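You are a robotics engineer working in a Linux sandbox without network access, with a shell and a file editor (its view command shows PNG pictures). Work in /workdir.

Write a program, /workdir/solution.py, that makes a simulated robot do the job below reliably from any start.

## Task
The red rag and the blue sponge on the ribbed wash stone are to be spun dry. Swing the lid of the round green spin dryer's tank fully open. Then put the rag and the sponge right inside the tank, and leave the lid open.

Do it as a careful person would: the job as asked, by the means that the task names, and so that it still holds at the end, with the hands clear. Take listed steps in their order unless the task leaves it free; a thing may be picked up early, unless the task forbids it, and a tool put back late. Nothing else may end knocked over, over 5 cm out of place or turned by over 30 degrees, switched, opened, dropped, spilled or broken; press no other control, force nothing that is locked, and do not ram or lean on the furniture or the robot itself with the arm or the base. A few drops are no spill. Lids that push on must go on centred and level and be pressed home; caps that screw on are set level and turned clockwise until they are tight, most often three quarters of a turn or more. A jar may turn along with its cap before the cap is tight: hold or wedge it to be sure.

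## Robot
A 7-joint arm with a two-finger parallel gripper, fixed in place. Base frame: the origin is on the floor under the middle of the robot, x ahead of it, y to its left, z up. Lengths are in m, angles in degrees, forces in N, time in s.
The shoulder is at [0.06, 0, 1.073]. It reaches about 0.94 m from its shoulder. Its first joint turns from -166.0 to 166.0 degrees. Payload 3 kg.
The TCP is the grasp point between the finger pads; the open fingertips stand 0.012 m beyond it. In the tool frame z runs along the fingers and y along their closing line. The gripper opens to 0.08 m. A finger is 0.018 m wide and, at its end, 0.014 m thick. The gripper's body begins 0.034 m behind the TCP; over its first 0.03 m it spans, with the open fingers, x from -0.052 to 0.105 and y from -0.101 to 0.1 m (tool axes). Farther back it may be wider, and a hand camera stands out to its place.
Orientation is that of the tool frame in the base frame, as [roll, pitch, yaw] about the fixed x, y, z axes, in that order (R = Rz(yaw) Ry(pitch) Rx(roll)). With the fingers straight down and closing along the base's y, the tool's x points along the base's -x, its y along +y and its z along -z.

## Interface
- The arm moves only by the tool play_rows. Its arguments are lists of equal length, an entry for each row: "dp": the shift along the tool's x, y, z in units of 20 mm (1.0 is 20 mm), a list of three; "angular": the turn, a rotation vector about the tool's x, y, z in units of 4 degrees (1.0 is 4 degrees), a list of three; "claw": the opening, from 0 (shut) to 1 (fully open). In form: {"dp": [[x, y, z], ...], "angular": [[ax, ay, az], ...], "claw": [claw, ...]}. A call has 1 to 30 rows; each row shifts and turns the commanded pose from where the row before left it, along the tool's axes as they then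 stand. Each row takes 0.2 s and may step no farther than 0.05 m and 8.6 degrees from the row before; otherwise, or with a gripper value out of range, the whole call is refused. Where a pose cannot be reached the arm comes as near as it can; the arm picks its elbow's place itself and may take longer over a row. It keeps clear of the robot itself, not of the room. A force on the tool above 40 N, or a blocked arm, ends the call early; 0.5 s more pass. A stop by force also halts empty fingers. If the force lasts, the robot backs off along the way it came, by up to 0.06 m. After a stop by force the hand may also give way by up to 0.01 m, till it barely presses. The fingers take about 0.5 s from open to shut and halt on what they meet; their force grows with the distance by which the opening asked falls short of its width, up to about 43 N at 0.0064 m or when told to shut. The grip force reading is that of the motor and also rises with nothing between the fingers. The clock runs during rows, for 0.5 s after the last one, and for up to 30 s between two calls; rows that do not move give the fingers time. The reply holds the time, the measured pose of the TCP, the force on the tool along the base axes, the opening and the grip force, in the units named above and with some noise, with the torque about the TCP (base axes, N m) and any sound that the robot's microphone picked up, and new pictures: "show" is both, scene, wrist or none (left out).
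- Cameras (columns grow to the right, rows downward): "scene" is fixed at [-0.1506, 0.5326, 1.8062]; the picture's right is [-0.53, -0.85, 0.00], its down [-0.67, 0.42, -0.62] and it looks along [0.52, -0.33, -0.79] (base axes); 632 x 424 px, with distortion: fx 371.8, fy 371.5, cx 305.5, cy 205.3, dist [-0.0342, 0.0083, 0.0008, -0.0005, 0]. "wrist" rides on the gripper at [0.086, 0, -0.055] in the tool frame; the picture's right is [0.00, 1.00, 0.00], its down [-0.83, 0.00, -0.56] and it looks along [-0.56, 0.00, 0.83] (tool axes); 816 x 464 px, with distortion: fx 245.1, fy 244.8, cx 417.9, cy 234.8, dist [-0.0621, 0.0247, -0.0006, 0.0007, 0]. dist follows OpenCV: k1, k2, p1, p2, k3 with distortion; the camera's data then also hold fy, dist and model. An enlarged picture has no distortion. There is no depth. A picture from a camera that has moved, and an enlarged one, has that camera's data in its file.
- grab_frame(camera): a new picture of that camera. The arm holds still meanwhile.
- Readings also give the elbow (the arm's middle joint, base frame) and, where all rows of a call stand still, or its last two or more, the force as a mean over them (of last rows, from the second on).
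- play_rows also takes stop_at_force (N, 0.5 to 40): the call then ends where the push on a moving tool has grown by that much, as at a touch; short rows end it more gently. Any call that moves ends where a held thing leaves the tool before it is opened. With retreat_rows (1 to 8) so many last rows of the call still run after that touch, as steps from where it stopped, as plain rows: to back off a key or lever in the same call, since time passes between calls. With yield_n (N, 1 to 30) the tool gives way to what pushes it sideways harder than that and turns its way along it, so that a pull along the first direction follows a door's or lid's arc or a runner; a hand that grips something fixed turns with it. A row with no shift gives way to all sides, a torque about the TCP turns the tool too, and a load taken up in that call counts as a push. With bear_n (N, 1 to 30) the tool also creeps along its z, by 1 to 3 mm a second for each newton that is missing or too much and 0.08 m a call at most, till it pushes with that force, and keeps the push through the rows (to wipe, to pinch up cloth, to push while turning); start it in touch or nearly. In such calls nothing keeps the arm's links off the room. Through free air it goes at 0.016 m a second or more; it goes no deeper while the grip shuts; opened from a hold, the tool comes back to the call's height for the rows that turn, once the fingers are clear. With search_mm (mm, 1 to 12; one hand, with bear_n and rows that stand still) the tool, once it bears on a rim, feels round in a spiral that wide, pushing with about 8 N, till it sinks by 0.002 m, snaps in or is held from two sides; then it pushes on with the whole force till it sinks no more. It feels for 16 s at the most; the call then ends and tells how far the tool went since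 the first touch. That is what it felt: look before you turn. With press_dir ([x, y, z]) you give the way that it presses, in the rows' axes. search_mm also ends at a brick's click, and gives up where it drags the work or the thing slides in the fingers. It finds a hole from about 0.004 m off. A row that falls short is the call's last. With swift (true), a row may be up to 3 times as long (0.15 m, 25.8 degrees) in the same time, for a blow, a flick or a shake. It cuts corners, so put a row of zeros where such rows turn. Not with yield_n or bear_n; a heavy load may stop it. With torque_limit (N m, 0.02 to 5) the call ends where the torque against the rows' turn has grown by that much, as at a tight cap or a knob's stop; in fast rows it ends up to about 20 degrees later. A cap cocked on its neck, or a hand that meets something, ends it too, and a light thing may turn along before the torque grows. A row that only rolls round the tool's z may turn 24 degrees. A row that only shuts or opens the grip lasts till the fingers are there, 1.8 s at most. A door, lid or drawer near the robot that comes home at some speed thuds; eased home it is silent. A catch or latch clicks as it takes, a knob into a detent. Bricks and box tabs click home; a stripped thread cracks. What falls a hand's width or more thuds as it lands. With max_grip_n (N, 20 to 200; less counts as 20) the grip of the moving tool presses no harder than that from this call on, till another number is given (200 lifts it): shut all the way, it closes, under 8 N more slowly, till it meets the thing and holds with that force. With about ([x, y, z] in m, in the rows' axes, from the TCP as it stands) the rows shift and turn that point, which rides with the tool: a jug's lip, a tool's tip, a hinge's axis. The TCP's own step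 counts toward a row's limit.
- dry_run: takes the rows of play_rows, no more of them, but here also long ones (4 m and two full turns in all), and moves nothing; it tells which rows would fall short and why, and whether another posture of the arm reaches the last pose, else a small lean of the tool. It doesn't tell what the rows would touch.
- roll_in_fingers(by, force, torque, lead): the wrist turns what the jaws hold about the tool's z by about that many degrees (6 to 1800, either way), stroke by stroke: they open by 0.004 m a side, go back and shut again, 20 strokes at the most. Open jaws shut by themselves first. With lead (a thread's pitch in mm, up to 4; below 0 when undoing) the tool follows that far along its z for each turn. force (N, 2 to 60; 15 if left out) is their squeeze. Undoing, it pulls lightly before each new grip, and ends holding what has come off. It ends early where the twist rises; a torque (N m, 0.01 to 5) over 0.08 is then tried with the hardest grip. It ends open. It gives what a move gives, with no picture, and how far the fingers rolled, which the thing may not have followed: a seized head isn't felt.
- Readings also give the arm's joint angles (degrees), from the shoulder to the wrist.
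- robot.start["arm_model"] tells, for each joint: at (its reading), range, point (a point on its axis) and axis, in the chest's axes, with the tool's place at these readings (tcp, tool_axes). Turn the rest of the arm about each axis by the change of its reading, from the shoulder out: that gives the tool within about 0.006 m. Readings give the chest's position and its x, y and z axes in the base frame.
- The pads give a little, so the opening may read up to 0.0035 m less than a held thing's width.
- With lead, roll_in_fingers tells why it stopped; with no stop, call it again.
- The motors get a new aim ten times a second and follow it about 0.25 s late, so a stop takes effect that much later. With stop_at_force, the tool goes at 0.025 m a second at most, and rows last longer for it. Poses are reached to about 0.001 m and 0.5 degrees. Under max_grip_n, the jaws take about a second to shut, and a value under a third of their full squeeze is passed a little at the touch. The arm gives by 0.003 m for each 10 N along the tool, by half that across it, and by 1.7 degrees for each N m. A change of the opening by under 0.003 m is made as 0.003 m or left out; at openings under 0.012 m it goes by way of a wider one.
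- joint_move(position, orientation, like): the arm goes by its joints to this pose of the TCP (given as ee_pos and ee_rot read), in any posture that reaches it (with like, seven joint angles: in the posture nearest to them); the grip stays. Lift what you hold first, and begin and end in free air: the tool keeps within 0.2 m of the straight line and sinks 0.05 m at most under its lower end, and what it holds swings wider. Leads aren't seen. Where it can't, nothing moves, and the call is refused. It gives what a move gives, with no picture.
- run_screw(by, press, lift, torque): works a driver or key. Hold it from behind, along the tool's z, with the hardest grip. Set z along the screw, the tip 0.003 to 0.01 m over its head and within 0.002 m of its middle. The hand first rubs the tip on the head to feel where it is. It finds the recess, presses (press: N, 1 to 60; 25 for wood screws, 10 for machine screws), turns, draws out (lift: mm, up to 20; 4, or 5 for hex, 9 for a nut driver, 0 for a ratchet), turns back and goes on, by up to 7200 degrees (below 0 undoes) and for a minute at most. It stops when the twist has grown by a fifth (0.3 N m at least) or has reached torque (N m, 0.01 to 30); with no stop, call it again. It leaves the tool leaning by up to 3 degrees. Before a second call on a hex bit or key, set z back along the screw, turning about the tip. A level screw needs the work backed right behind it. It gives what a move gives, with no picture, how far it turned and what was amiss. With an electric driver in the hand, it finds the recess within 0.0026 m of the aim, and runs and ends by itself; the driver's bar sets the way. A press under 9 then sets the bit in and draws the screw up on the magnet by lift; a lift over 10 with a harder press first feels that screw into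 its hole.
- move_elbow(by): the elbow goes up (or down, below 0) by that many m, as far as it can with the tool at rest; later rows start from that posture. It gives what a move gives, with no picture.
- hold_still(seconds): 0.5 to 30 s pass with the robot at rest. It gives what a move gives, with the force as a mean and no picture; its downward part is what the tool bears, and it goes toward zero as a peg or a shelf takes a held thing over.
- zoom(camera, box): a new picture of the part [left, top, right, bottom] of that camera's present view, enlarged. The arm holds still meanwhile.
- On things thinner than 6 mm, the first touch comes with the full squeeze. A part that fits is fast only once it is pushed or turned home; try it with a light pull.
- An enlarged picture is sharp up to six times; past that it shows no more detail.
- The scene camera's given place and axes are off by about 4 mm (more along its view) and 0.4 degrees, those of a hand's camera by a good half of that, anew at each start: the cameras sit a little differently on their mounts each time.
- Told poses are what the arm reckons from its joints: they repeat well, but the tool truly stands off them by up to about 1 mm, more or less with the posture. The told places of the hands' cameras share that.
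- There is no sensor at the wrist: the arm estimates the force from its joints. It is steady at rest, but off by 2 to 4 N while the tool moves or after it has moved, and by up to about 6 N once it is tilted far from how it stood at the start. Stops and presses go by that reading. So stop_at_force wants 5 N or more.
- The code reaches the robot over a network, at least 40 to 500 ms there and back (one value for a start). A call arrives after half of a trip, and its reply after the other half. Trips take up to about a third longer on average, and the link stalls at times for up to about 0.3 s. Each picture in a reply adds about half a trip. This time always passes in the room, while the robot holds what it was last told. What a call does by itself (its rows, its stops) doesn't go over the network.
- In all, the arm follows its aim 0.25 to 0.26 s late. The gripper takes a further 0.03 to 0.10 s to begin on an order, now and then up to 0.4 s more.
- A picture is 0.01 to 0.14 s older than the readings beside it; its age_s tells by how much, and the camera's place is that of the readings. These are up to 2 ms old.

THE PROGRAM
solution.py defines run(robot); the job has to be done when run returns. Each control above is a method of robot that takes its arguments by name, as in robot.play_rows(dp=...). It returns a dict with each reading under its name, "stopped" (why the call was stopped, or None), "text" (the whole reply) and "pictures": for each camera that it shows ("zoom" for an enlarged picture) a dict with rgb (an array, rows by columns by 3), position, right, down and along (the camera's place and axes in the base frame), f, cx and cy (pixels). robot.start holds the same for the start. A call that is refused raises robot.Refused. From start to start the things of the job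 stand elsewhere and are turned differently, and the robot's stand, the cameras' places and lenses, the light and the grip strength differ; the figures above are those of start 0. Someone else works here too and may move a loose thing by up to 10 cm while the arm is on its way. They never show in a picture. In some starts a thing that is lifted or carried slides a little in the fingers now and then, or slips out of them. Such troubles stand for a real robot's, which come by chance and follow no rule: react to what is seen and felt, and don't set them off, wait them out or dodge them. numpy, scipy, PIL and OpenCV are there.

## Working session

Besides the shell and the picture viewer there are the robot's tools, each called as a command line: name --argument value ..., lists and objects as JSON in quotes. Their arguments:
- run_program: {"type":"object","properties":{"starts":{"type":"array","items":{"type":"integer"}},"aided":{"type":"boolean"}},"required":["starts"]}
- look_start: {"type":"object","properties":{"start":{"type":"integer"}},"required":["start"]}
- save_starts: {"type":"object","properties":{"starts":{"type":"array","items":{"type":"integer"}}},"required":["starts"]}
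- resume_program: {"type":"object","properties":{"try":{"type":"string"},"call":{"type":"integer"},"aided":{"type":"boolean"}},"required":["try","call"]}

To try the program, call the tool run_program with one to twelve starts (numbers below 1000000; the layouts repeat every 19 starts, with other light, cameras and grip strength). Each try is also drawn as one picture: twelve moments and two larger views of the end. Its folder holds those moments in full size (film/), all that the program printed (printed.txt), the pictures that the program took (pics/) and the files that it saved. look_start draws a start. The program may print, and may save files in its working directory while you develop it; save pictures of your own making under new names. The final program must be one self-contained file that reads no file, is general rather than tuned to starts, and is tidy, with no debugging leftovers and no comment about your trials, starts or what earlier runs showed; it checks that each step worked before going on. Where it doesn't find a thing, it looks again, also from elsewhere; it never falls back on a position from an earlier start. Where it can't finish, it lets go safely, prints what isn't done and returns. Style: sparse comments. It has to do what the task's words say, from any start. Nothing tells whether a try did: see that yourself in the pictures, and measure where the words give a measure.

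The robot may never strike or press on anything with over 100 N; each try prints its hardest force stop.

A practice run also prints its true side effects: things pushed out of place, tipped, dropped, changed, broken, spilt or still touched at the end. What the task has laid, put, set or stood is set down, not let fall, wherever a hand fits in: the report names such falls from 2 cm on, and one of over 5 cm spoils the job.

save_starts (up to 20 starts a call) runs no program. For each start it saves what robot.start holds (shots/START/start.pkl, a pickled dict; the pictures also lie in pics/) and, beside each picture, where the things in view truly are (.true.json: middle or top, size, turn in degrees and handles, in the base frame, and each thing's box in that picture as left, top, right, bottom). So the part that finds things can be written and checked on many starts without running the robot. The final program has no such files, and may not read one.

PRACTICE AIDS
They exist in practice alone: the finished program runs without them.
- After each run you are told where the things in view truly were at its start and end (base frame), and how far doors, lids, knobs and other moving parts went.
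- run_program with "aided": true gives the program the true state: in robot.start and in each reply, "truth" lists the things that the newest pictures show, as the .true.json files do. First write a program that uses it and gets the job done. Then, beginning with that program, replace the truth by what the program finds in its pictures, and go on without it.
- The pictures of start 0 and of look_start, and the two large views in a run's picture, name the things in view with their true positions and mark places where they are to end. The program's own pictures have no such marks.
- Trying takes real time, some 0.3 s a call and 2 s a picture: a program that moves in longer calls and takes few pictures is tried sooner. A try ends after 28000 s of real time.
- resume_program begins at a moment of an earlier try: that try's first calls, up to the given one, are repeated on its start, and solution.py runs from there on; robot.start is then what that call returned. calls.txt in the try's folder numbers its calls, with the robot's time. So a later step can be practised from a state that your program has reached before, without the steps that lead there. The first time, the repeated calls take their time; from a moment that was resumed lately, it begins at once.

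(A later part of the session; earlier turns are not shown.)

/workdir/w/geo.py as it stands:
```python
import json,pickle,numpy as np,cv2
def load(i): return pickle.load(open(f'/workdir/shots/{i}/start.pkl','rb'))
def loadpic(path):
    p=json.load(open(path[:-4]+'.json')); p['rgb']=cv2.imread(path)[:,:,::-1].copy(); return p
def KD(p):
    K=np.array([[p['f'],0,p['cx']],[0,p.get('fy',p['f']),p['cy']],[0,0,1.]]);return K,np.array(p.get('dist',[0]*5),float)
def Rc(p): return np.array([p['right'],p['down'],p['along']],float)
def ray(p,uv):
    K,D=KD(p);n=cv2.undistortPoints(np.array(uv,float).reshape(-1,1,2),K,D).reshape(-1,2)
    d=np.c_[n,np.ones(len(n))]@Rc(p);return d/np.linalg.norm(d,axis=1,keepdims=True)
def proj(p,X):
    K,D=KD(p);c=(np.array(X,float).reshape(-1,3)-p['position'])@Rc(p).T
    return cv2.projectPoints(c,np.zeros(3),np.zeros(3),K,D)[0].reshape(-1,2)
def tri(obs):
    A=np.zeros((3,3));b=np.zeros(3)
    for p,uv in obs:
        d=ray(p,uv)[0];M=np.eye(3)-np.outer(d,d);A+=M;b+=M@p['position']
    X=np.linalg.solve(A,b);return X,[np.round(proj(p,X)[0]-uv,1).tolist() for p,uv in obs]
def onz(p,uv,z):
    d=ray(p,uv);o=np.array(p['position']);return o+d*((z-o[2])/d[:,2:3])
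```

run_program --starts '[4]'

```text
start 4: the program ran to its end; ended at 154 s after 69 calls; force stops 0; side effects: none; picture: runs/007_start4/film.png
truly, at the start (base frame, m): spin dryer lid middle [0.649, 0.126, 0.713], turned to -0.0 degrees (shut 0.0, open 92.0); sponge middle [0.177, 0.389, 0.825]; red rag middle [0.233, 0.589, 0.81], its own corners [[0.246, 0.415, 0.809], [0.403, 0.595, 0.811], [0.223, 0.755, 0.81], [0.066, 0.576, 0.812]], 100% lying open
truly, at the end (base frame, m): spin dryer lid middle [0.783, 0.259, 0.894], turned to 92.0 degrees (shut 0.0, open 92.0); sponge middle [0.654, 0.129, 0.492]; spin dryer drum top [0.651, 0.127, 0.462], turned -45.0 degrees; red rag middle [0.647, 0.122, 0.469], its own corners [[0.625, 0.135, 0.461], [0.679, 0.071, 0.461], [0.656, 0.093, 0.463], [0.626, 0.16, 0.461]], 29% lying open; water heater gas valve middle [0.83, -0.248, 0.9], turned to -0.0 degrees (shut 0.0, open 90.0)
truly, parts that move: spin dryer lid turns from 0 (shut) to 92 (open) degrees: -0 at the start, -0 to 92 on the way, 92 at the end; water heater gas valve turns from 0 (shut) to 90 (open) degrees: -0 at the start, -0 to -0 on the way, -0 at the end; spin dryer dial turns from 0 (shut) to 90 (open) degrees: -0 at the start, -0 to -0 on the way, -0 at the end
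locate  p[0.112, 0.38, 1.011] r[180, 0, -107] F[1.7, -0.3, 2.3] w0.0800 g0.0 q[80, -24, 2, 153, 1, 51, 8] 
# intersect ([0.1809, 0.3875, 0.8287], 0.0006)
# fit_sponge ([0.1796, 0.3872, 0.8271], np.float64(-45.0), 0.031)
# choose_grasp ([0.1796, 0.3872, 0.8346], 'z', [-0.0376, -0.4274, -0.9033], 'head', 141, 'depth', [0.1516])
  114.9 pick_sponge                  p[0.182, 0.412, 0.888] r[159, -15, -40] F[2.4, 1.3, 1.7] w0.0800 g0.1 q[80, 11, -5, 132, -4, 63, -60] 
# fit_sponge ([0.1819, 0.39, 0.8271], np.float64(-45.0), 0.031)
  116.4 pick_sponge                  p[0.182, 0.404, 0.866] r[159, -15, -39] F[1.7, 0.1, 1.7] w0.0800 g0.1 q[80, 12, -5, 134, -4, 59, -60] 
  118.8 feel<pick_sponge             p[0.182, 0.392, 0.837] r[160, -14, -40] F[0.7, 0.7, 3.2] w0.0800 g0.1 q[82, 15, -8, 137, -3, 53, -61] stopped in row 1: the force on the tool changed by as much as was aske
  120.2 grip<pick_sponge             p[0.182, 0.392, 0.837] r[160, -14, -40] F[1.3, 0.2, 4.6] w0.0317 g7.8 q[82, 15, -8, 137, -3, 54, -61] 
  122.2                              p[0.182, 0.392, 0.972] r[160, -15, -40] F[1.4, -0.2, 1.6] w0.0313 g6.2 q[80, -1, -6, 133, -4, 73, -61] 
  128.9 place                        p[0.5, 0.245, 0.971] r[176, -12, 147] F[1.2, -0.1, 1.8] w0.0313 g5.8 q[48, 2, -22, 132, 17, 51, 48] 
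  131.1 place                        p[0.654, 0.128, 0.971] r[176, -12, 147] F[3.0, -0.6, 1.5] w0.0313 g6.0 q[33, 22, -26, 105, 23, 64, 30] 
  132.9 straighten<place             p[0.655, 0.128, 0.971] r[176, -12, 147] F[1.2, -0.7, 0.3] w0.0313 g5.9 q[9, 20, 0, 106, 12, 62, 36] 
  137.1 place                        p[0.655, 0.126, 0.565] r[176, -13, 147] F[1.5, -0.1, 2.0] w0.0313 g6.4 q[8, 70, 3, 88, 16, 30, 28] 
  141.1 feel<place                   p[0.657, 0.127, 0.497] r[176, -12, 147] F[1.6, -2.3, 5.9] w0.0315 g6.3 q[8, 82, 3, 75, 16, 31, 28] stopped in row 3: the force on the tool changed by as much as was aske
  143.5 grip<place                   p[0.658, 0.127, 0.497] r[176, -12, 147] F[3.3, -3.2, 0.0] w0.0796 g0.0 q[8, 82, 3, 75, 16, 31, 28] 
  145.5 place                        p[0.656, 0.128, 0.575] r[177, -13, 146] F[2.2, -0.3, 1.8] w0.0796 g0.0 q[8, 68, 3, 89, 16, 31, 29] 
  149.3 rise<place                   p[0.655, 0.129, 1.0] r[177, -13, 146] F[1.0, 0.0, 1.5] w0.0796 g0.1 q[10, 18, 0, 104, 12, 66, 38] 
  153.0 look_in_tank                 p[0.637, 0.11, 1.036] r[180, 0, -135] F[0.3, -0.2, 1.8] w0.0796 g0.0 q[7, 9, 4, 113, 0, 58, -34] 
# holds ('sponge', True)
Done.
```

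```bash
cd /workdir && wc -l w/main.py w/dev.py && cat w/main.py
```

```text
  830 w/main.py
   33 w/dev.py
  863 total
"""Opens the spin dryer and puts the rag and the sponge from the wash stone into its tank."""
from itertools import product

import cv2
import numpy as np
from scipy import ndimage
from scipy.optimize import least_squares, minimize
from scipy.spatial.transform import Rotation

UP = np.array([0.0, 0.0, 1.0])
MAX_OPENING = 0.08
FINGERTIP = 0.012

# Sizes of the things. The two heights over the floor only aim the first look.
DRYER_HEIGHT = 0.72
LID_RADIUS = 0.183
LID_THICKNESS = 0.016
LID_OPEN = 92.0
HANDLE_RISE = 0.036
DRUM_RADIUS = 0.147
DRUM_DEPTH = 0.243
STONE_HEIGHT = 0.81
RIM_RISE = 0.07
RIM_WIDTH = 0.048
SPONGE_SIZE = (0.091, 0.061, 0.031)
RAG_SIDE = 0.24

RAG, SPONGE = "rag", "sponge"


class Trouble(Exception):
    """A step did not work."""


def unit(v):
    v = np.asarray(v, float)
    return v / np.linalg.norm(v)


def level(v):
    return np.array([v[0], v[1], 0.0])


def at_height(p, z):
    return np.array([p[0], p[1], z])


def turn(axis, degrees):
    return Rotation.from_rotvec(unit(axis) * np.radians(degrees)).as_matrix()


def facing(ahead, pitch=0.0, roll=0.0):
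    """Fingers down and the camera looking along `ahead`; pitch swings the fingers that way."""
    ahead = unit(level(ahead))
    left = np.cross(UP, ahead)
    return turn(ahead, roll) @ turn(left, -pitch) @ np.column_stack([-ahead, left, -UP])


def bearing(v):
    return np.degrees(np.arctan2(v[1], v[0]))


def wrap(degrees):
    return (degrees + 180.0) % 360.0 - 180.0


def ring(centre, a, b, radius, count=16):
    t = np.linspace(0, 2 * np.pi, count, endpoint=False)[:, None]
    return centre + radius * (np.cos(t) * a + np.sin(t) * b)


def box(xs, ys, zs):
    return np.array(list(product(xs, ys, zs)), float)


# The outline of the gripper's body and of its camera, in the tool frame.
HAND = np.vstack([box((-0.035, 0.035), np.linspace(-0.103, 0.103, 9), (-0.034, -0.1)),
                  box((0.07, 0.095, 0.12), (-0.03, 0.03), (-0.034, -0.1))])


# ---------------------------------------------------------------- seeing

class Picture:
    """A camera picture that gives the logarithm of its colours at points of the room."""

    def __init__(self, data):
        self.origin = np.array(data["position"], float)
        self.axes = np.array([data["right"], data["down"], data["along"]], float)
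        self.focal = np.array([data["f"], data.get("fy", data["f"])])
        self.middle = np.array([data["cx"], data["cy"]])
        self.dist = data.get("dist", np.zeros(5))
        smooth = cv2.GaussianBlur(np.asarray(data["rgb"], np.float32), (0, 0), 1.0)
        self.log = np.log(smooth + 4.0)
        self.free = np.ones(self.log.shape[:2], np.uint8)

    def project(self, points):
        local = (points - self.origin) @ self.axes.T
        depth = np.maximum(local[..., 2], 1e-3)
        x, y = np.clip(local[..., 0] / depth, -3, 3), np.clip(local[..., 1] / depth, -3, 3)
        k1, k2, p1, p2, k3 = self.dist
        r2 = x * x + y * y
        gain = 1 + r2 * (k1 + r2 * (k2 + r2 * k3))
        bent = np.stack([x * gain + 2 * p1 * x * y + p2 * (r2 + 2 * x * x),
                         y * gain + 2 * p2 * x * y + p1 * (r2 + 2 * y * y)], -1)
        return bent * self.focal + self.middle

    def silhouette(self, points):
        mask = np.zeros_like(self.free)
        hull = cv2.convexHull(np.round(self.project(points)).astype(np.int32))
        return cv2.fillConvexPoly(mask, hull, 1)

    def hide_hand(self, position, axes, opening):
        half = opening / 2
        parts = [box((-0.035, 0.034), (y, y + 0.03), (-0.032, -0.036)) for y in np.arange(-0.105, 0.1, 0.03)]
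        for side in (-1, 1):
            tip = box((-0.012, 0.012), side * np.array([half - 0.002, half + 0.017]), (0.014, -0.008))
            root = box((-0.014, 0.014), side * np.array([half + 0.002, half + 0.03]), (-0.036,))
            parts.append(np.vstack([tip, root]))
        for part in parts:
            self.free[self.silhouette(position + part @ axes.T) > 0] = 0

    def sample(self, points):
        """Colours at a grid of points, and which of them are in view."""
        pixels = self.project(points).astype(np.float32)
        colour = cv2.remap(self.log, pixels, None, cv2.INTER_LINEAR, borderMode=cv2.BORDER_REPLICATE)
        seen = cv2.remap(self.free, pixels, None, cv2.INTER_NEAREST, borderValue=0) > 0
        return colour, seen & ((points - self.origin) @ self.axes[2] > 0.01)


class Grid:
    """Square cells on a level plane."""

    def __init__(self, centre, half, cell):
        self.cell = cell
        steps = np.arange(-half, half + cell / 2, cell)
        x, y = np.meshgrid(centre[0] + steps, centre[1] + steps, indexing="ij")
        self.points = np.dstack([x, y, np.full_like(x, centre[2])])

    def cells(self, length):
        return max(1, int(round(length / self.cell)))

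    def disc(self, radius):
        n = 2 * self.cells(radius) + 1
        return cv2.getStructuringElement(cv2.MORPH_ELLIPSE, (n, n))

    def grow(self, mask, radius):
        return cv2.dilate(mask.astype(np.uint8), self.disc(radius)) > 0

    def clean(self, mask, radius):
        return cv2.morphologyEx(mask.astype(np.uint8), cv2.MORPH_OPEN, self.disc(radius)) > 0

    def area(self, mask):
        return mask.sum() * self.cell ** 2

    def patches(self, mask, least_area):
        labels, count = ndimage.label(ndimage.binary_fill_holes(mask))
        sizes = np.bincount(labels.ravel(), minlength=count + 1)[1:] * self.cell ** 2
        return [labels == i + 1 for i in np.argsort(-sizes) if sizes[i] >= least_area]

    def rectangle(self, mask):
        """Middle, long direction, length and width of the least rectangle round a mask."""
        points = self.points[mask]
        corners = cv2.boxPoints(cv2.minAreaRect(points[:, :2].astype(np.float32) * 1000)) / 1000
        short, long = sorted((corners[1] - corners[0], corners[2] - corners[1]), key=np.linalg.norm)
        return (at_height(corners.mean(0), points[0, 2]), unit(level(long)),
                np.linalg.norm(long), np.linalg.norm(short))


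def greenness(colour):
    return colour[..., 1] - colour[..., 0]


def blueness(colour):
    return colour[..., 2] - colour[..., 1]


def is_grey(colour):
    return (abs(greenness(colour) - 0.02) < 0.12) & (abs(blueness(colour) + 0.1) < 0.15)


def has_colour(thing, colour, cast=0.02):
    if thing == RAG:
        return greenness(colour) < cast - 0.14
    return (greenness(colour) > cast + 0.3) & (blueness(colour) > 0.1) & (blueness(colour) < 0.55)


def intersect(rays):
    """The point nearest to rays, each given by two points, and its greatest distance from them."""
    across = [np.eye(3) - np.outer(unit(b - a), unit(b - a)) for a, b in rays]
    point = np.linalg.solve(sum(across), sum(m @ a for m, (a, _) in zip(across, rays)))
    return point, max(np.linalg.norm(m @ (point - a)) for m, (a, _) in zip(across, rays))


def spot_lid(picture):
    """The rough middle of a green disc of the lid's size, or None."""
    grid = Grid((0, 0, DRYER_HEIGHT), 1.15, 0.01)
    colour, seen = picture.sample(grid.points)
    inner, outer = grid.disc(LID_RADIUS - 0.01), grid.disc(LID_RADIUS + 0.05)
    outer = outer - np.pad(inner, (len(outer) - len(inner)) // 2)

    def total(mask, kernel):
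        return cv2.filter2D(mask.astype(np.float32), -1, kernel / kernel.sum(), borderType=cv2.BORDER_CONSTANT)

    visible, around = total(seen, inner), total(seen, outer)
    best, middle = 0.6, None
    for least in (0.14, 0.2, 0.26, 0.32):
        green = seen & (greenness(colour) > least) & (greenness(colour) < 0.6) & (blueness(colour) < 0.05)
        score = total(green, inner) / np.maximum(visible, 0.6) - total(green, outer) / np.maximum(around, 0.3)
        if score.max() > best:
            best, middle = score.max(), grid.points[np.unravel_index(score.argmax(), score.shape)]
    return middle


def lid_edge(picture, middle, radius, reach):
    """Points near a circle where the lid's colour ends."""
    radii = radius + np.arange(-reach - 0.006, reach, 0.0005)
    spokes = ring(np.zeros(3), np.eye(3)[0], np.eye(3)[1], 1.0, 120)
    colour, seen = picture.sample(middle + spokes[:, None] * radii[:, None])
    change = np.linalg.norm(colour - colour[:, :10].mean(1, keepdims=True), axis=2)
    good = seen.all(1) & (change.max(1) > 0.2)
    first = (change > np.minimum(change.max(1, keepdims=True) / 2, 0.4)).argmax(1)
    return (middle + spokes * radii[first][:, None])[good]


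def fit_lid(pictures, middle):
    """The middle of the lid's top, from its outline in several pictures."""
    circle = np.r_[middle, LID_RADIUS]
    for reach in (0.04, 0.015, 0.008):
        edges = [(p.origin, lid_edge(p, circle[:3], circle[3], reach)) for p in pictures]
        if min(len(points) for _, points in edges) < 50:
            raise Trouble("too little of the lid's outline is in view")

        def misfit(c):
            flat = np.vstack([o + (points - o) * (c[2] - o[2]) / (points[:, 2:] - o[2]) for o, points in edges])
            return np.linalg.norm(flat[:, :2] - c[:2], axis=1) - c[3]

        circle = least_squares(misfit, circle, loss="cauchy", f_scale=reach / 8).x
    if np.median(abs(misfit(circle))) > 0.003 or abs(circle[3] / LID_RADIUS - 1) > 0.08:
        raise Trouble("the green disc is not the lid")
    return circle[:3]


def find_handle(picture, top):
    """The middle of the pale bar on the shut lid, and the way from there to the hinge."""
    grid = Grid(top + HANDLE_RISE * UP, LID_RADIUS, 0.001)
    colour, seen = picture.sample(grid.points)
    drop = (top[2] - picture.origin[2]) / (top[2] + HANDLE_RISE - picture.origin[2])
    behind = picture.origin + (grid.points - picture.origin) * drop
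    on_lid = seen & (np.linalg.norm(behind - top, axis=2) < LID_RADIUS - 0.005)
    if grid.area(on_lid) < 0.02:
        raise Trouble("the lid is out of view")
    red = np.where(on_lid, colour[..., 0], np.median(colour[on_lid][:, 0])).astype(np.float32)
    lighter = cv2.morphologyEx(red, cv2.MORPH_TOPHAT, np.ones((31, 31), np.uint8))
    for patch in grid.patches(grid.clean(lighter > np.percentile(lighter, 99.5) / 2, 0.002), 0.0007):
        points = grid.points[patch]
        mean = points.mean(0)
        along = np.linalg.svd(points - mean, full_matrices=False)[2][0]
        bar = mean + along * ((top - mean) @ along)
        if 0.07 < np.ptp(points @ along) < 0.18 and 0.1 < np.linalg.norm(level(top - bar)) < 0.17:
            return bar, unit(level(top - bar))
    raise Trouble("the lid's handle is not seen")


class Dryer:
    """The dryer's geometry; `back` points from the handle to the hinge."""

    def __init__(self, top, handle, back, green):
        self.top, self.handle, self.back, self.green = top, handle, back, green
        self.axis = np.cross(UP, back)
        self.hinge = top + back * LID_RADIUS - UP * LID_THICKNESS / 2
        self.mouth = top - UP * LID_THICKNESS
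        self.floor = self.mouth - UP * DRUM_DEPTH

    def swung(self, points, angle):
        """Where points of the shut lid are when it stands at that angle."""
        return self.hinge + (points - self.hinge) @ turn(self.axis, angle).T

    def angle_to(self, point, shut):
        """The angle that brings a point of the shut lid nearest to a place."""
        def elevation(p):
            return np.degrees(np.arctan2((p - self.hinge) @ UP, (self.hinge - p) @ self.back))
        return elevation(point) - elevation(shut)

    def lid_angle(self, picture):
        green = np.clip(greenness(picture.log) - self.green + 0.2, 0, 0.3)
        faces = np.vstack([ring(c, self.back, self.axis, LID_RADIUS, 48) for c in (self.top, self.mouth)])
        band = np.ones((11, 11), np.uint8)
        angles = np.arange(0.0, LID_OPEN + 5)
        scores = np.zeros(len(angles))
        for i, angle in enumerate(angles):
            shape = picture.silhouette(self.swung(faces, angle))
            inside = (shape - cv2.erode(shape, band)) & picture.free > 0
            outside = (cv2.dilate(shape, band) - shape) & picture.free > 0
            if min(inside.sum(), outside.sum()) > 1000:
                scores[i] = green[inside].mean() - green[outside].mean()
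        if scores.max() < 0.05:
            raise Trouble("the lid is not seen")
        return angles[scores.argmax()]

    def holds(self, picture, thing):
        """Whether the thing shows deep in the drum and nowhere on its rim."""
        grid = Grid(self.mouth, LID_RADIUS, 0.002)
        colour, seen = picture.sample(grid.points)
        mask = grid.clean(seen & has_colour(thing, colour), 0.002)
        radius = np.linalg.norm(grid.points - self.mouth, axis=2)
        on_rim = mask & (radius > DRUM_RADIUS - 0.015) & (radius < LID_RADIUS - 0.012)
        return grid.area(mask & (radius < DRUM_RADIUS - 0.03)) > 0.0005 and grid.area(on_rim) < 0.0003

    def clearance(self, points):
        radius = np.linalg.norm(points[:, :2] - self.mouth[:2], axis=1)
        aside = np.maximum(DRUM_RADIUS - radius, radius - LID_RADIUS - 0.007)
        above = points[:, 2] - self.mouth[2] - 0.003
        return np.where((aside > 0) & (above > 0), np.hypot(aside, above), np.maximum(aside, above))


def spot_washing(picture):
    """A rough place between the sponge and the rag, which lie on a grey top, or None."""
    grid = Grid((0, 0, STONE_HEIGHT), 1.0, 0.005)
    colour, seen = picture.sample(grid.points)
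    grey = is_grey(colour)

    def places(thing, least, most):
        for patch in grid.patches(grid.clean(seen & has_colour(thing, colour), 0.01), least):
            around = grid.grow(patch, 0.04) & ~grid.grow(patch, 0.015) & seen
            if grid.area(patch) < most and around.any() and grey[around].mean() > 0.65:
                yield grid.points[patch].mean(0)

    sponge = next(places(SPONGE, 0.002, 0.016), None)
    if sponge is None:
        return None
    rags = sorted(places(RAG, 0.008, 1.5 * RAG_SIDE ** 2), key=lambda rag: np.linalg.norm(rag - sponge))
    return (sponge + 2 * rags[0]) / 3 if rags and np.linalg.norm(rags[0] - sponge) < 0.4 else sponge


class Stone:
    """The wash stone, seen from above: its height, its colour and the room inside its rim."""

    def __init__(self, pictures, middle):
        self.middle, self.height = middle, middle[2]
        self.grid = grid = Grid(middle + RIM_RISE * UP, 0.5, 0.004)
        views = [p.sample(grid.points) for p in pictures]
        near = np.linalg.norm(level(middle) - grid.points * (1, 1, 0), axis=2) < 0.22
        greys = np.vstack([colour[seen & near & is_grey(colour)] for colour, seen in views])
        if len(greys) < 500:
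            raise Trouble("the wash stone is not seen")
        tone = np.median(greys, axis=0)
        self.cast = greenness(tone)
        top = np.any([seen for _, seen in views], axis=0)
        for colour, seen in views:
            off = colour - tone
            stony = (abs(greenness(off)) < 0.08) & (abs(blueness(off)) < 0.11) & (off[..., 1] > -0.9)
< truncated lines 356-538 >
...m above."""
        arm = self.arm
        for picture in self.first:
            place = spot(picture)
            if place is not None:
                yield place
        for heading in sorted(range(-25, 76, 25), key=lambda h: abs(h - bearing(arm.outward(arm.position)))):
            ahead = turn(UP, heading)[:, 0]
            place = spot(arm.look_from(arm.shoulder + 0.42 * ahead + 0.22 * UP, facing(ahead)))
            if place is not None:
                yield place
        raise Trouble(f"the {name} is not found")

    def find_dryer(self):
        arm = self.arm
        for middle in self.search(spot_lid, "spin dryer"):
            try:
                ahead = arm.outward(middle)
                stands = [middle - 0.08 * ahead + side * np.cross(UP, ahead) + 0.34 * UP for side in (0.09, -0.09)]
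                pictures = [arm.look_from(stand, facing(ahead), opening=MAX_OPENING) for stand in stands]
                top = fit_lid(pictures, middle)
                handle, back = find_handle(pictures[1], top)
                arm.move(handle + 0.13 * UP, self.across_handle(back))
                arm.straighten()
                handle, back = find_handle(arm.look(), top)
                colour, _ = pictures[1].sample(Grid(top, 0.07, 0.005).points)
                self.dryer = Dryer(top, handle, back, np.median(greenness(colour)))
                return
            except Trouble as trouble:
                print("Looking again:", trouble)
                arm.move(at_height(arm.position, max(arm.position[2], middle[2] + 0.34)))

    def across_handle(self, back):
        """The tool's axes with the jaws across the bar and the wrist well within its range."""
        along = np.cross(UP, back)
        return facing(along if along @ self.arm.outward(self.arm.position) > -0.2 else -along)

    def lift_lid(self, angle):
        """Raises the lid by its handle, as far as a hand from above reaches with ease."""
        arm, dryer = self.arm, self.dryer
        axes = self.across_handle(dryer.back)
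        bar = dryer.swung(dryer.handle, angle)
        arm.move(bar + 0.04 * UP, axes, via=[(at_height(bar, max(arm.position[2], bar[2] + 0.1)), axes)],
                 opening=0.04)
        if arm.feel(bar - 0.002 * UP, axes, force=8):
            raise Trouble("the fingers met something above the handle")
        arm.grip(0.0)
        if not 0.008 < arm.width < 0.022:
            arm.grip(0.04)
            raise Trouble("the fingers missed the handle")
        held = dryer.swung(arm.position, -angle)
        arm.follow([(dryer.swung(held, a), axes) for a in np.linspace(angle, 56, 21)[1:]], yield_n=5)
        arm.grip(0.032)
        arm.move(arm.position + 0.055 * UP, axes, step=0.02)

    def before_lid(self):
        """Takes up the pushing posture in front of the lid and measures its angle."""
        arm, dryer = self.arm, self.dryer
        stand = dryer.top - 0.14 * dryer.back + 0.31 * UP
        via = [(at_height(stand, max(arm.position[2], stand[2])), arm.axes)]
        return dryer.lid_angle(arm.look_from(stand, facing(dryer.back, 43), via=via))

    def push_lid(self, angle):
        """Pushes the lid's underside up to its stop; tells whether the stop was felt."""
        arm, dryer = self.arm, self.dryer
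        axes = facing(dryer.back, 43)
        spot = dryer.mouth - (LID_RADIUS - 0.03) * dryer.back

        def pose(a):
            return dryer.swung(spot, a) - FINGERTIP * axes[:, 2] + 0.009 * axes[:, 0], axes

        begin = min(angle - 7, LID_OPEN - 10)
        arm.move(pose(begin)[0], axes, via=[(pose(begin)[0] - 0.05 * axes[:, 2], axes)], step=0.02, opening=0.0)
        arm.follow([pose(a) for a in np.linspace(begin, LID_OPEN - 6, 14)[1:]])
        home = False
        for force in (8, 14, 22):
            reached = dryer.angle_to(arm.position + FINGERTIP * axes[:, 2] - 0.009 * axes[:, 0], spot)
            felt = not arm.follow([pose(a) for a in np.linspace(reached, LID_OPEN + 6, 5)[1:]], stop_at_force=force)
            reached = dryer.angle_to(arm.position + FINGERTIP * axes[:, 2] - 0.009 * axes[:, 0], spot)
            home = felt and reached > LID_OPEN - 2.5
            if home or not felt:
                break
        arm.move(arm.position - 0.08 * dryer.back, axes, step=0.02)
        return home

    def open_lid(self):
        if self.dryer is None:
            self.find_dryer()
            self.lift_lid(0.0)
        angle = self.before_lid()
        if angle < 48:
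            self.lift_lid(angle)
            angle = self.before_lid()
        if angle < 48:
            raise Trouble("the lid does not stay up")
        home = self.push_lid(angle)
        if not home or self.dryer.lid_angle(self.look_in_tank()) < LID_OPEN - 5:
            raise Trouble("the lid is not at its stop")

    def past_lid(self, point, height, axes):
        """A pose beside the dryer, towards a point, from where the tank is reached clear of the lid."""
        dryer = self.dryer
        aside = np.clip((point - dryer.top) @ dryer.axis, -0.33, 0.33)
        return at_height(dryer.top + aside * dryer.axis - 0.04 * dryer.back, height), axes

    def look_in_tank(self):
        dryer = self.dryer
        stand, axes = dryer.mouth - 0.02 * dryer.back + 0.33 * UP, facing(dryer.back)
        via = [self.past_lid(self.arm.position, max(stand[2], self.arm.position[2]), self.arm.axes)]
        return self.arm.look_from(stand, axes, via=via, opening=MAX_OPENING)

    def look_over(self, place, height, before, aside=0.0):
        """A picture from above a place, a little nearer to the robot and to one side."""
        arm = self.arm
        ahead = arm.outward(place)
        stand = place + height * UP - before * ahead + aside * np.cross(UP, ahead)
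        arm.move(stand, facing(ahead), opening=MAX_OPENING)
        arm.straighten()
        return arm.look()

    def find_stone(self):
        for place in self.search(spot_washing, "wash stone"):
            try:
                pictures = [self.look_over(place, 0.47, 0.15, aside) for aside in (-0.1, 0.1)]
                stone = Stone(pictures, place)
                heights = []
                for thing, rise in ((RAG, 0.0), (SPONGE, SPONGE_SIZE[2] / 2)):
                    rays = [(p.origin, stone.sight(p, thing)) for p in pictures]
                    if all(sight is not None for _, sight in rays):
                        point, miss = intersect(rays)
                        if miss < 0.004:
                            heights.append(point[2] - rise)
                if not heights or np.ptp(heights) > 0.02:
                    raise Trouble("the pictures of the stone do not agree")
                self.stone = Stone(pictures, at_height(place, np.mean(heights)))
                return
            except Trouble as trouble:
                print("Looking again:", trouble)

    def locate(self, thing):
        """The thing's middle, from two pictures that agree, and the nearer picture."""
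        stone = self.stone
        for aside in (-0.12, 0.12, 0.0):
            far = self.look_over(stone.middle, 0.42, 0.15, aside)
            sight = stone.sight(far, thing)
            if sight is None:
                continue
            near = self.look_over(sight, 0.26 if thing == RAG else 0.2, 0.03, 0.06 if aside < 0 else -0.06)
            again = stone.sight(near, thing)
            if again is not None:
                point, miss = intersect([(far.origin, sight), (near.origin, again)])
                if miss < 0.008 and -0.02 < point[2] - stone.height < 0.11:
                    return point, near
        raise Trouble(f"the {thing} is not seen on the stone")

    def choose_grasp(self, point, headings, rolls, pitches):
        """The least leaning pose that the arm reaches and that keeps the hand off the stone's rim."""
        options = []
        for (rank, heading), roll, pitch in product(enumerate(headings), rolls, pitches):
            axes = facing(heading, pitch, roll)
            body = point + HAND @ axes.T
            gaps = np.maximum(self.stone.depth(body) - RIM_WIDTH - 0.015,
                              body[:, 2] - self.stone.height - RIM_RISE)
            options.append((max(0.006 - gaps.min(), 0) * 5000 + np.hypot(roll, pitch) + rank, len(options), axes))
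        for _, _, axes in sorted(options):
            twist = wrap(bearing(-axes[:, 0]) - bearing(self.arm.outward(point)))
            if -105 < twist < 150 and self.arm.inverse(point, axes)[1] < 0.002:
                return axes
        raise Trouble("there is no room to take it")

    def pick_rag(self):
        arm, stone = self.arm, self.stone
        middle, picture = self.locate(RAG)
        grid = Grid(middle, 0.25, 0.002)
        patch = stone.patch(picture, RAG, grid)
        inside = ndimage.distance_transform_edt(patch) * grid.cell
        roomy = np.minimum(stone.depth(grid.points), RIM_WIDTH + 0.14)
        merit = np.minimum(inside, 0.04) * 3 + roomy / 2 - np.linalg.norm(grid.points - middle, axis=2) / 4
        point = grid.points[np.unravel_index(np.where(patch, merit, -1).argmax(), merit.shape)]
        headings = [turn(UP, a) @ self.dryer.back for a in (0, -30, 30, -60, 60, -90, 90, 120, 150)]
        axes = self.choose_grasp(at_height(point, stone.height + FINGERTIP), headings, (0,), (0, -12, -24))
        above = at_height(point, max(point[2], stone.height) + 0.05)
        picture = arm.look_from(above, axes, via=[(above + 0.08 * UP, axes)], opening=0.064)
        colour, seen = picture.sample(Grid(point, 0.015, 0.003).points)
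        if has_colour(RAG, colour, stone.cast)[seen].mean() < 0.8:
            raise Trouble("the rag has moved")
        if not arm.feel(at_height(point, stone.height - 0.015), axes, force=5):
            raise Trouble("the stone is not felt under the rag")
        arm.grip(0.064, rows=2, bear_n=6)
        arm.grip(0.0, rows=2, bear_n=6)

    def pick_sponge(self):
        arm, stone = self.arm, self.stone
        middle, picture = self.locate(SPONGE)
        middle, along, height = fit_sponge(picture, stone, middle)
        lift = (height / 2 - 0.008) * UP
        axes = self.choose_grasp(middle + lift, (along, -along), (0, -8, 8, -14, 14, -20, 20), (0, -8, -16, -24))
        above = middle + lift - 0.06 * axes[:, 2]
        picture = arm.look_from(above, axes, via=[(above + 0.06 * UP, axes)], opening=MAX_OPENING)
        again, direction, _ = fit_sponge(picture, stone, middle, (height,))
        if np.linalg.norm(again - middle) > 0.01 or abs(direction @ along) < np.cos(np.radians(8)):
            raise Trouble("the sponge has moved")
        arm.move(again + lift - 0.035 * axes[:, 2], axes)
        arm.feel(again + lift, axes, force=5)
        if np.linalg.norm(arm.position - again - lift) > 0.007:
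            raise Trouble("the hand met something above the sponge")
        arm.grip(0.03)

    def holding(self, thing):
        arm = self.arm
        if thing == RAG:
            return arm.opening == 0 and arm.width > 0.001
        return 0 < arm.opening < 0.05 and arm.reply["finger_force"] > 2

    def plan_placing(self):
        """The deepest pose in the drum that keeps the hand and the wrist clear of its wall and rim."""
        arm, dryer = self.arm, self.dryer
        lowest = dryer.floor[2] + 0.028
        seed, _ = arm.inverse(at_height(dryer.floor, lowest), facing(arm.outward(dryer.floor), -8))

        # Unknowns: the joints in tens of degrees, the clearance and the missing depth in cm.
        def margins(x):
            position, axes, _, _ = arm.forward(x[:7] * 10)
            return np.r_[dryer.clearance(arm.hull(x[:7] * 10)) * 100 - x[7],
                         (lowest - position[2]) * 100 + x[8],
                         (-axes[2, 2] - np.cos(np.radians(13))) * 100]

        bounds = (arm.limits + (2, -2)) / 10
        bounds[2], bounds[3, 0], bounds[6] = (-0.01, 0.01), 3.8, (seed[6] / 10 - 2.5, seed[6] / 10 + 2.5)
        best = minimize(lambda x: 1.5 * x[8] - x[7], np.r_[seed / 10, 1.5, 5], method="SLSQP",
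                        bounds=[*bounds, (1.5, 5), (0, 20)], constraints={"type": "ineq", "fun": margins}).x
        if margins(best).min() < -0.3:
            raise Trouble("the hand does not fit into the tank")
        position, axes, _, _ = arm.forward(best[:7] * 10)
        return at_height(position, max(position[2], lowest)), axes

    def place(self, thing, height):
        arm, dryer = self.arm, self.dryer
        bottom, axes = self.placing
        arm.move(at_height(bottom, height), axes, via=[self.past_lid(arm.position, height, axes)], step=0.03)
        arm.straighten()
        if not self.holding(thing):
            raise Trouble(f"the {thing} slipped out")
        arm.move(bottom + 0.075 * UP, axes, via=[(at_height(bottom, dryer.mouth[2] + 0.05), axes)], step=0.025)
        arm.feel(bottom, axes)
        if self.holding(thing) and arm.position[2] > bottom[2] + 0.03:
            arm.feel(bottom, axes, force=10)
        arm.grip(MAX_OPENING, rows=4)
        arm.move(arm.position + 0.08 * UP, axes, step=0.015)
        self.rise()

    def rise(self):
        """Lifts the hand straight up, clear of the tank or the stone."""
        arm = self.arm
        if arm.position[2] < DRYER_HEIGHT + 0.25:
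            arm.follow([(at_height(arm.position, DRYER_HEIGHT + 0.28), arm.axes)], step=0.03)

    def stow(self, thing):
        arm, dryer = self.arm, self.dryer
        if self.placing is None:
            self.placing = self.plan_placing()
        if not self.holding(thing):
            if thing in self.tried and dryer.holds(self.look_in_tank(), thing):
                return
            if self.stone is None:
                self.find_stone()
            (self.pick_rag if thing == RAG else self.pick_sponge)()
            self.source = arm.position, arm.axes
        height = self.stone.height + RIM_RISE + (0.2 if thing == RAG else 0.09)
        arm.move(at_height(arm.position, height), step=0.025)
        if not self.holding(thing):
            raise Trouble(f"the {thing} is not in the fingers")
        self.tried.add(thing)
        self.place(thing, height)
        if not dryer.holds(self.look_in_tank(), thing):
            raise Trouble(f"the {thing} is not seen in the tank")

    def attempt(self, times, step, *arguments):
        for _ in range(times):
            try:
                step(*arguments)
                return True
            except (Trouble, self.arm.robot.Refused) as trouble:
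                print("Trying again:", trouble)
                self.rise()
        return False

    def work(self):
        self.tried = set()
        if not self.attempt(4, self.open_lid):
            return ["the lid is not open", "the rag and the sponge are not in the tank"]
        return [f"the {thing} is not in the tank" for thing in (RAG, SPONGE) if not self.attempt(6, self.stow, thing)]


def run(robot):
    undone = Job(robot).work()
    print("Not done: " + "; ".join(undone) if undone else "Done.")
```

```bash
cd /workdir && cat w/dev.py && cat w/mk.sh && cat w/test_start.py && ls runs runs/007_start4 runs/007_start4/pics
```

```text
# ---- development logging
import builtins
_note=Arm.note
TRUTH={}
def note(self,reply):
    r=_note(self,reply)
    for t in reply.get('truth',[]) or []: TRUTH[t['name']]=t
    import inspect
    names=[f.function for f in inspect.stack()[1:6] if f.function not in('follow','move','look_from','attempt','work','run','stow')]
    print('  %5.1f %-28s p%s r%s F%s w%.4f g%.1f q%s %s'%(reply['clock'],'<'.join(names[:3]),np.round(self.position,3).tolist(),np.round(reply['ee_rot']).astype(int).tolist(),reply['contact_force'],self.width,reply['finger_force'],np.round(self.joints).astype(int).tolist(),(reply['stopped'] or '')[:70]+(' SOUND '+[l for l in reply['text'].split('\n') if 'sound' in l.lower() or 'hear' in l.lower()][0] if ('sound' in reply['text'].lower() or 'hear' in reply['text'].lower()) else '')))
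    return r
Arm.note=note
def _wrap(owner,name,fmt):
    f=owner[name] if isinstance(owner,dict) else getattr(owner,name)
    def g(*a,**k):
        r=f(*a,**k);print('#',name,fmt(r,a));return r
    if isinstance(owner,dict): owner[name]=g
    else: setattr(owner,name,g)
def _r(x): return np.round(x,4).tolist()
G=globals()
_wrap(G,'fit_lid',lambda r,a:_r(r))
_wrap(G,'find_handle',lambda r,a:(_r(r[0]),round(bearing(r[1]),2)))
_wrap(G,'intersect',lambda r,a:(_r(r[0]),_r(r[1])))
_wrap(G,'fit_sponge',lambda r,a:(_r(r[0]),round(bearing(r[1]),1),r[2]))
_wrap(Dryer,'lid_angle',lambda r,a:(float(r),round(float(a[0].green),2)))
_wrap(Dryer,'angle_to',lambda r,a:round(float(r),1))
_wrap(Dryer,'holds',lambda r,a:(a[2],bool(r)))
_wrap(Job,'choose_grasp',lambda r,a:(_r(a[1]),'z',_r(r[:,2]),'head',round(bearing(-r[:,0])),'depth',_r(a[0].stone.depth(a[1][None]))))
def _st(r,a):
    s=a[0].stone;cv2.imwrite('stone.png',np.clip(s.inset*1000,0,255).astype(np.uint8));return _r(s.middle),round(float(s.cast),3)
_wrap(Job,'find_stone',_st)
cd /workdir; if [ "$1" = final ]; then cp w/main.py solution.py; else cat w/main.py w/dev.py > solution.py; fi; python3 -c "import solution"
from geo import *;from col import tr
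import main as M,time
class R: pass
for i in range(39):
    r=R();r.start=load(i);T=tr(i);j=M.Job(r);o=[]
    for p in j.first:
        l=M.spot_lid(p);w=M.spot_washing(p)
        o.append('lid %s wash %s'%(None if l is None else int(1000*np.linalg.norm((l-T['spin dryer lid']['centre'])[:2])),None if w is None else int(1000*np.linalg.norm((w-T['red rag']['centre'])[:2]))))
    print(i,*o,end=' || ' if i%2==0 else '\n')
for i in (0,2,3,4,11):
    r=R();r.start=load(i);j=M.Job(r);c=np.array(tr(i)['spin dryer lid']['centre']);u=M.unit([1,1,0])
    j.dryer=M.Dryer(c+[0,0,.008],c,u,.4);t=time.time();p,A=j.plan_placing();q,e=j.arm.inverse(p,A)
    print(i,(p-c*[1,1,0]).round(3),A[:,2].round(2),q.round(),round(e,4),j.dryer.clearance(j.arm.hull(q)).min().round(3),round(time.time()-t,1))
runs:
002_start5
003_start5
004_start5
005_start11
007_start4

runs/007_start4:
calls.txt
film
film.png
pics
printed.txt
solution.py
stone.png

runs/007_start4/pics:
000_scene.json
000_scene.png
000_wrist.json
000_wrist.png
002_wrist.json
002_wrist.png
005_wrist.json
005_wrist.png
007_wrist.json
007_wrist.png
018_wrist.json
018_wrist.png
026_wrist.json
026_wrist.png
030_wrist.json
030_wrist.png
033_wrist.json
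033_wrist.png
037_wrist.json
037_wrist.png
041_wrist.json
041_wrist.png
044_wrist.json
044_wrist.png
062_wrist.json
062_wrist.png
066_wrist.json
066_wrist.png
070_wrist.json
070_wrist.png
072_wrist.json
072_wrist.png
090_wrist.json
090_wrist.png
```

```bash
cd /workdir && sed -n 350,545p w/main.py
```

```text
            off = colour - tone
            stony = (abs(greenness(off)) < 0.08) & (abs(blueness(off)) < 0.11) & (off[..., 1] > -0.9)
            top &= stony | ~seen
        top = ndimage.binary_fill_holes(~grid.clean(~top, 0.008))
        patches = grid.patches(grid.clean(top, 0.06), 0.1)
        if not patches:
            raise Trouble("the wash stone's outline is not seen")
        hull = cv2.convexHull(cv2.findNonZero(patches[0].astype(np.uint8)))
        outline = cv2.fillConvexPoly(np.zeros(top.shape, np.uint8), hull, 1)
        self.inset = ndimage.distance_transform_edt(np.pad(outline, 1))[1:-1, 1:-1] * grid.cell

    def depth(self, points):
        """How far points lie inside the stone's outer edge."""
        index = (points[..., :2] - self.grid.points[0, 0, :2]) / self.grid.cell
        return ndimage.map_coordinates(self.inset, np.moveaxis(index, -1, 0), order=1)

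    def clearance(self, points):
        return np.maximum(self.depth(points) - RIM_WIDTH, points[:, 2] - self.height - RIM_RISE)

    def patch(self, picture, thing, grid):
        """The largest patch of the thing's colour over the stone, or None."""
        colour, seen = picture.sample(grid.points)
        mask = seen & has_colour(thing, colour, self.cast)
        rise = (self.height + RIM_RISE - picture.origin[2]) / (grid.points[0, 0, 2] - picture.origin[2])
        mask &= self.depth(picture.origin + (grid.points - picture.origin) * rise) > 0.012
        patches = grid.patches(grid.clean(mask, 0.004), 0.0015)
        return patches[0] if patches else None

    def sight(self, picture, thing):
        """Where the thing's middle shows on the stone's floor, or None."""
        grid = Grid(self.middle, 0.45, 0.002)
        patch = self.patch(picture, thing, grid)
        return None if patch is None else grid.points[patch].mean(0)


def fit_sponge(picture, stone, middle, heights=SPONGE_SIZE):
    """The sponge's middle, long direction and standing height, from the outline of its base."""
    fits = []
    for height in heights:
        base = max(middle[2] - height / 2, stone.height)
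        if base < stone.height + 0.012:
            base = stone.height
        grids = [Grid(at_height(middle, z), 0.2, 0.001) for z in (base + 0.002, base + height - 0.002)]
        patches = [stone.patch(picture, SPONGE, grid) for grid in grids]
        if any(p is None for p in patches) or grids[0].area(patches[0] & patches[1]) < 0.001:
            continue
        centre, along, length, width = grids[0].rectangle(patches[0] & patches[1])
        expected = [side for side in SPONGE_SIZE if side != height]
        error = np.hypot(length - expected[0], width - expected[1])
        fits.append((error, at_height(centre, base + height / 2), along, height))
    if not fits:
        raise Trouble("the sponge is not where it was seen")
    return min(fits, key=lambda fit: fit[0])[1:]


# ---------------------------------------------------------------- moving

class Arm:
    def __init__(self, robot):
        self.robot = robot
        start = robot.start
        model = start["arm_model"]
        chest, origin = np.array(start["chest axes"]).T, np.array(start["chest position"])
        self.rest, self.limits = np.array(model["at"]), np.array(model["range"])
        self.pivots = np.array(model["point"]) @ chest.T + origin
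        self.spindles = np.array([unit(chest @ axis) for axis in model["axis"]])
        self.rest_position = chest @ model["tcp"] + origin
        self.rest_axes = Rotation.from_matrix(chest @ np.array(model["tool_axes"]).T).as_matrix()
        self.shoulder = self.pivots[0]
        self.opening = min(start["gripper_width"], MAX_OPENING)
        self.note(start)

    def note(self, reply):
        self.reply = reply
        self.position = np.array(reply["ee_pos"], float)
        self.axes = Rotation.from_euler("xyz", reply["ee_rot"], degrees=True).as_matrix()
        self.joints = np.array(reply["joint angles"], float)
        self.width = reply["gripper_width"]
        return reply

    def outward(self, point):
        return unit(level(point - self.shoulder))

    def forward(self, joints):
        """The tool's place and axes, and each joint's place and axis."""
        turns = Rotation.from_rotvec(self.spindles * np.radians(joints - self.rest)[:, None]).as_matrix()
        spin, shift, pivots, spindles = np.eye(3), np.zeros(3), [], []
        for pivot, spindle, step in zip(self.pivots, self.spindles, turns):
            pivots.append(spin @ pivot + shift)
            spindles.append(spin @ spindle)
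            shift, spin = shift + spin @ (pivot - step @ pivot), spin @ step
        return spin @ self.rest_position + shift, spin @ self.rest_axes, pivots, spindles

    def inverse(self, position, axes):
        """Joint angles for a pose with the elbow on top, and how far they miss it."""
        heading = bearing(self.outward(position))
        seed = np.array([heading, 25, 0, 100, 0, 55, wrap(heading - bearing(-axes[:, 0]) + 45) - 45])
        low, high = self.limits[:, 0] + 2, self.limits[:, 1] - 2
        low[3] = 35

        def miss(joints):
            p, r, _, _ = self.forward(joints)
            return np.r_[p - position, 0.3 * Rotation.from_matrix(r @ axes.T).as_rotvec(), 1e-4 * joints[2]]

        fit = least_squares(miss, np.clip(seed, low + 1, high - 1), bounds=(low, high), max_nfev=60)
        return fit.x, np.linalg.norm(fit.fun[:6])

    def hull(self, joints):
        """Points on the surface of the hand, the wrist and the forearm."""
        position, axes, pivots, spindles = self.forward(joints)
        wrist, along, side = pivots[4], spindles[4], spindles[5]
        across = np.cross(side, along)
        hub = [ring(wrist + side * d, across, along, r)
               for d, r in ((-0.047, 0.045), (0.0, 0.05), (0.04, 0.05), (0.09, 0.048), (0.115, 0.035))]
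        strut = [ring(wrist - along * d + side * 0.1, across, side, 0.032) for d in (0.03, 0.07, 0.11)]
        forearm = [ring(wrist - along * d, across, side, 0.055) for d in (0.03, 0.07, 0.11, 0.21)]
        return np.vstack(hub + strut + forearm + [position + HAND @ axes.T])

    def follow(self, poses, step=0.035, opening=None, **options):
        """Goes through the poses in straight lines; tells whether nothing stopped it."""
        if opening is not None:
            self.opening = opening
        shifts, turns = [], []
        position, axes = self.position, self.axes
        for target, target_axes in poses:
            spin = Rotation.from_matrix(axes.T @ target_axes).as_rotvec()
            count = int(max(np.linalg.norm(target - position) / step, np.degrees(np.linalg.norm(spin)) / 7)) + 1
            for i in range(count):
                now = axes @ Rotation.from_rotvec(spin * i / count).as_matrix()
                shifts.append((now.T @ (target - position) / count / 0.02).tolist())
                turns.append((np.degrees(spin) / count / 4).tolist())
            position, axes = target, target_axes
        for i in range(0, len(shifts), 30):
            rows = shifts[i:i + 30]
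            claw = [self.opening / MAX_OPENING] * len(rows)
            if self.note(self.robot.play_rows(dp=rows, angular=turns[i:i + 30], claw=claw, **options))["stopped"]:
                return False
        return True

    def move(self, position, axes=None, via=(), **options):
        """A move through free air."""
        self.follow([*via, (position, self.axes if axes is None else axes)], **options)
        if np.linalg.norm(self.position - position) > 0.015:
            raise Trouble(f"the arm did not get there ({self.reply['stopped']})")

    def feel(self, position, axes=None, force=6):
        """A slow move that ends at a touch; tells whether there was one."""
        return not self.follow([(position, self.axes if axes is None else axes)], stop_at_force=force)

    def grip(self, opening, rows=1, **options):
        self.opening = opening
        still = [[0, 0, 0]] * rows
        self.note(self.robot.play_rows(dp=still, angular=still, claw=[opening / MAX_OPENING] * rows, **options))

    def straighten(self):
        """Brings the elbow back on top, with the tool at rest."""
        joints, miss = self.inverse(self.position, self.axes)
        if miss < 0.003 and abs(joints - self.joints).max() > 8:
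            self.note(self.robot.joint_move(position=self.reply["ee_pos"], orientation=self.reply["ee_rot"],
                                            like=joints.tolist()))

    def picture(self, reply, camera):
        picture = Picture(reply["pictures"][camera])
        if camera == "wrist":
            picture.hide_hand(self.position, self.axes, self.width)
        return picture

    def look(self, camera="wrist"):
        return self.picture(self.robot.grab_frame(camera=camera), camera)

    def look_from(self, position, axes, **options):
        self.move(position, axes, **options)
        return self.look()


# ---------------------------------------------------------------- the job

class Job:
    def __init__(self, robot):
        self.arm = arm = Arm(robot)
        self.first = [arm.picture(robot.start, camera) for camera in ("wrist", "scene")]
        self.dryer = self.stone = self.placing = self.source = None

    def search(self, spot, name):
        """Tries the first pictures, once each, then looks round from above."""
        arm = self.arm
        for picture in self.first:
            place = spot(picture)
            if place is not None:
                yield place
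        for heading in sorted(range(-25, 76, 25), key=lambda h: abs(h - bearing(arm.outward(arm.position)))):
            ahead = turn(UP, heading)[:, 0]
            place = spot(arm.look_from(arm.shoulder + 0.42 * ahead + 0.22 * UP, facing(ahead)))
            if place is not None:
                yield place
        raise Trouble(f"the {name} is not found")
```

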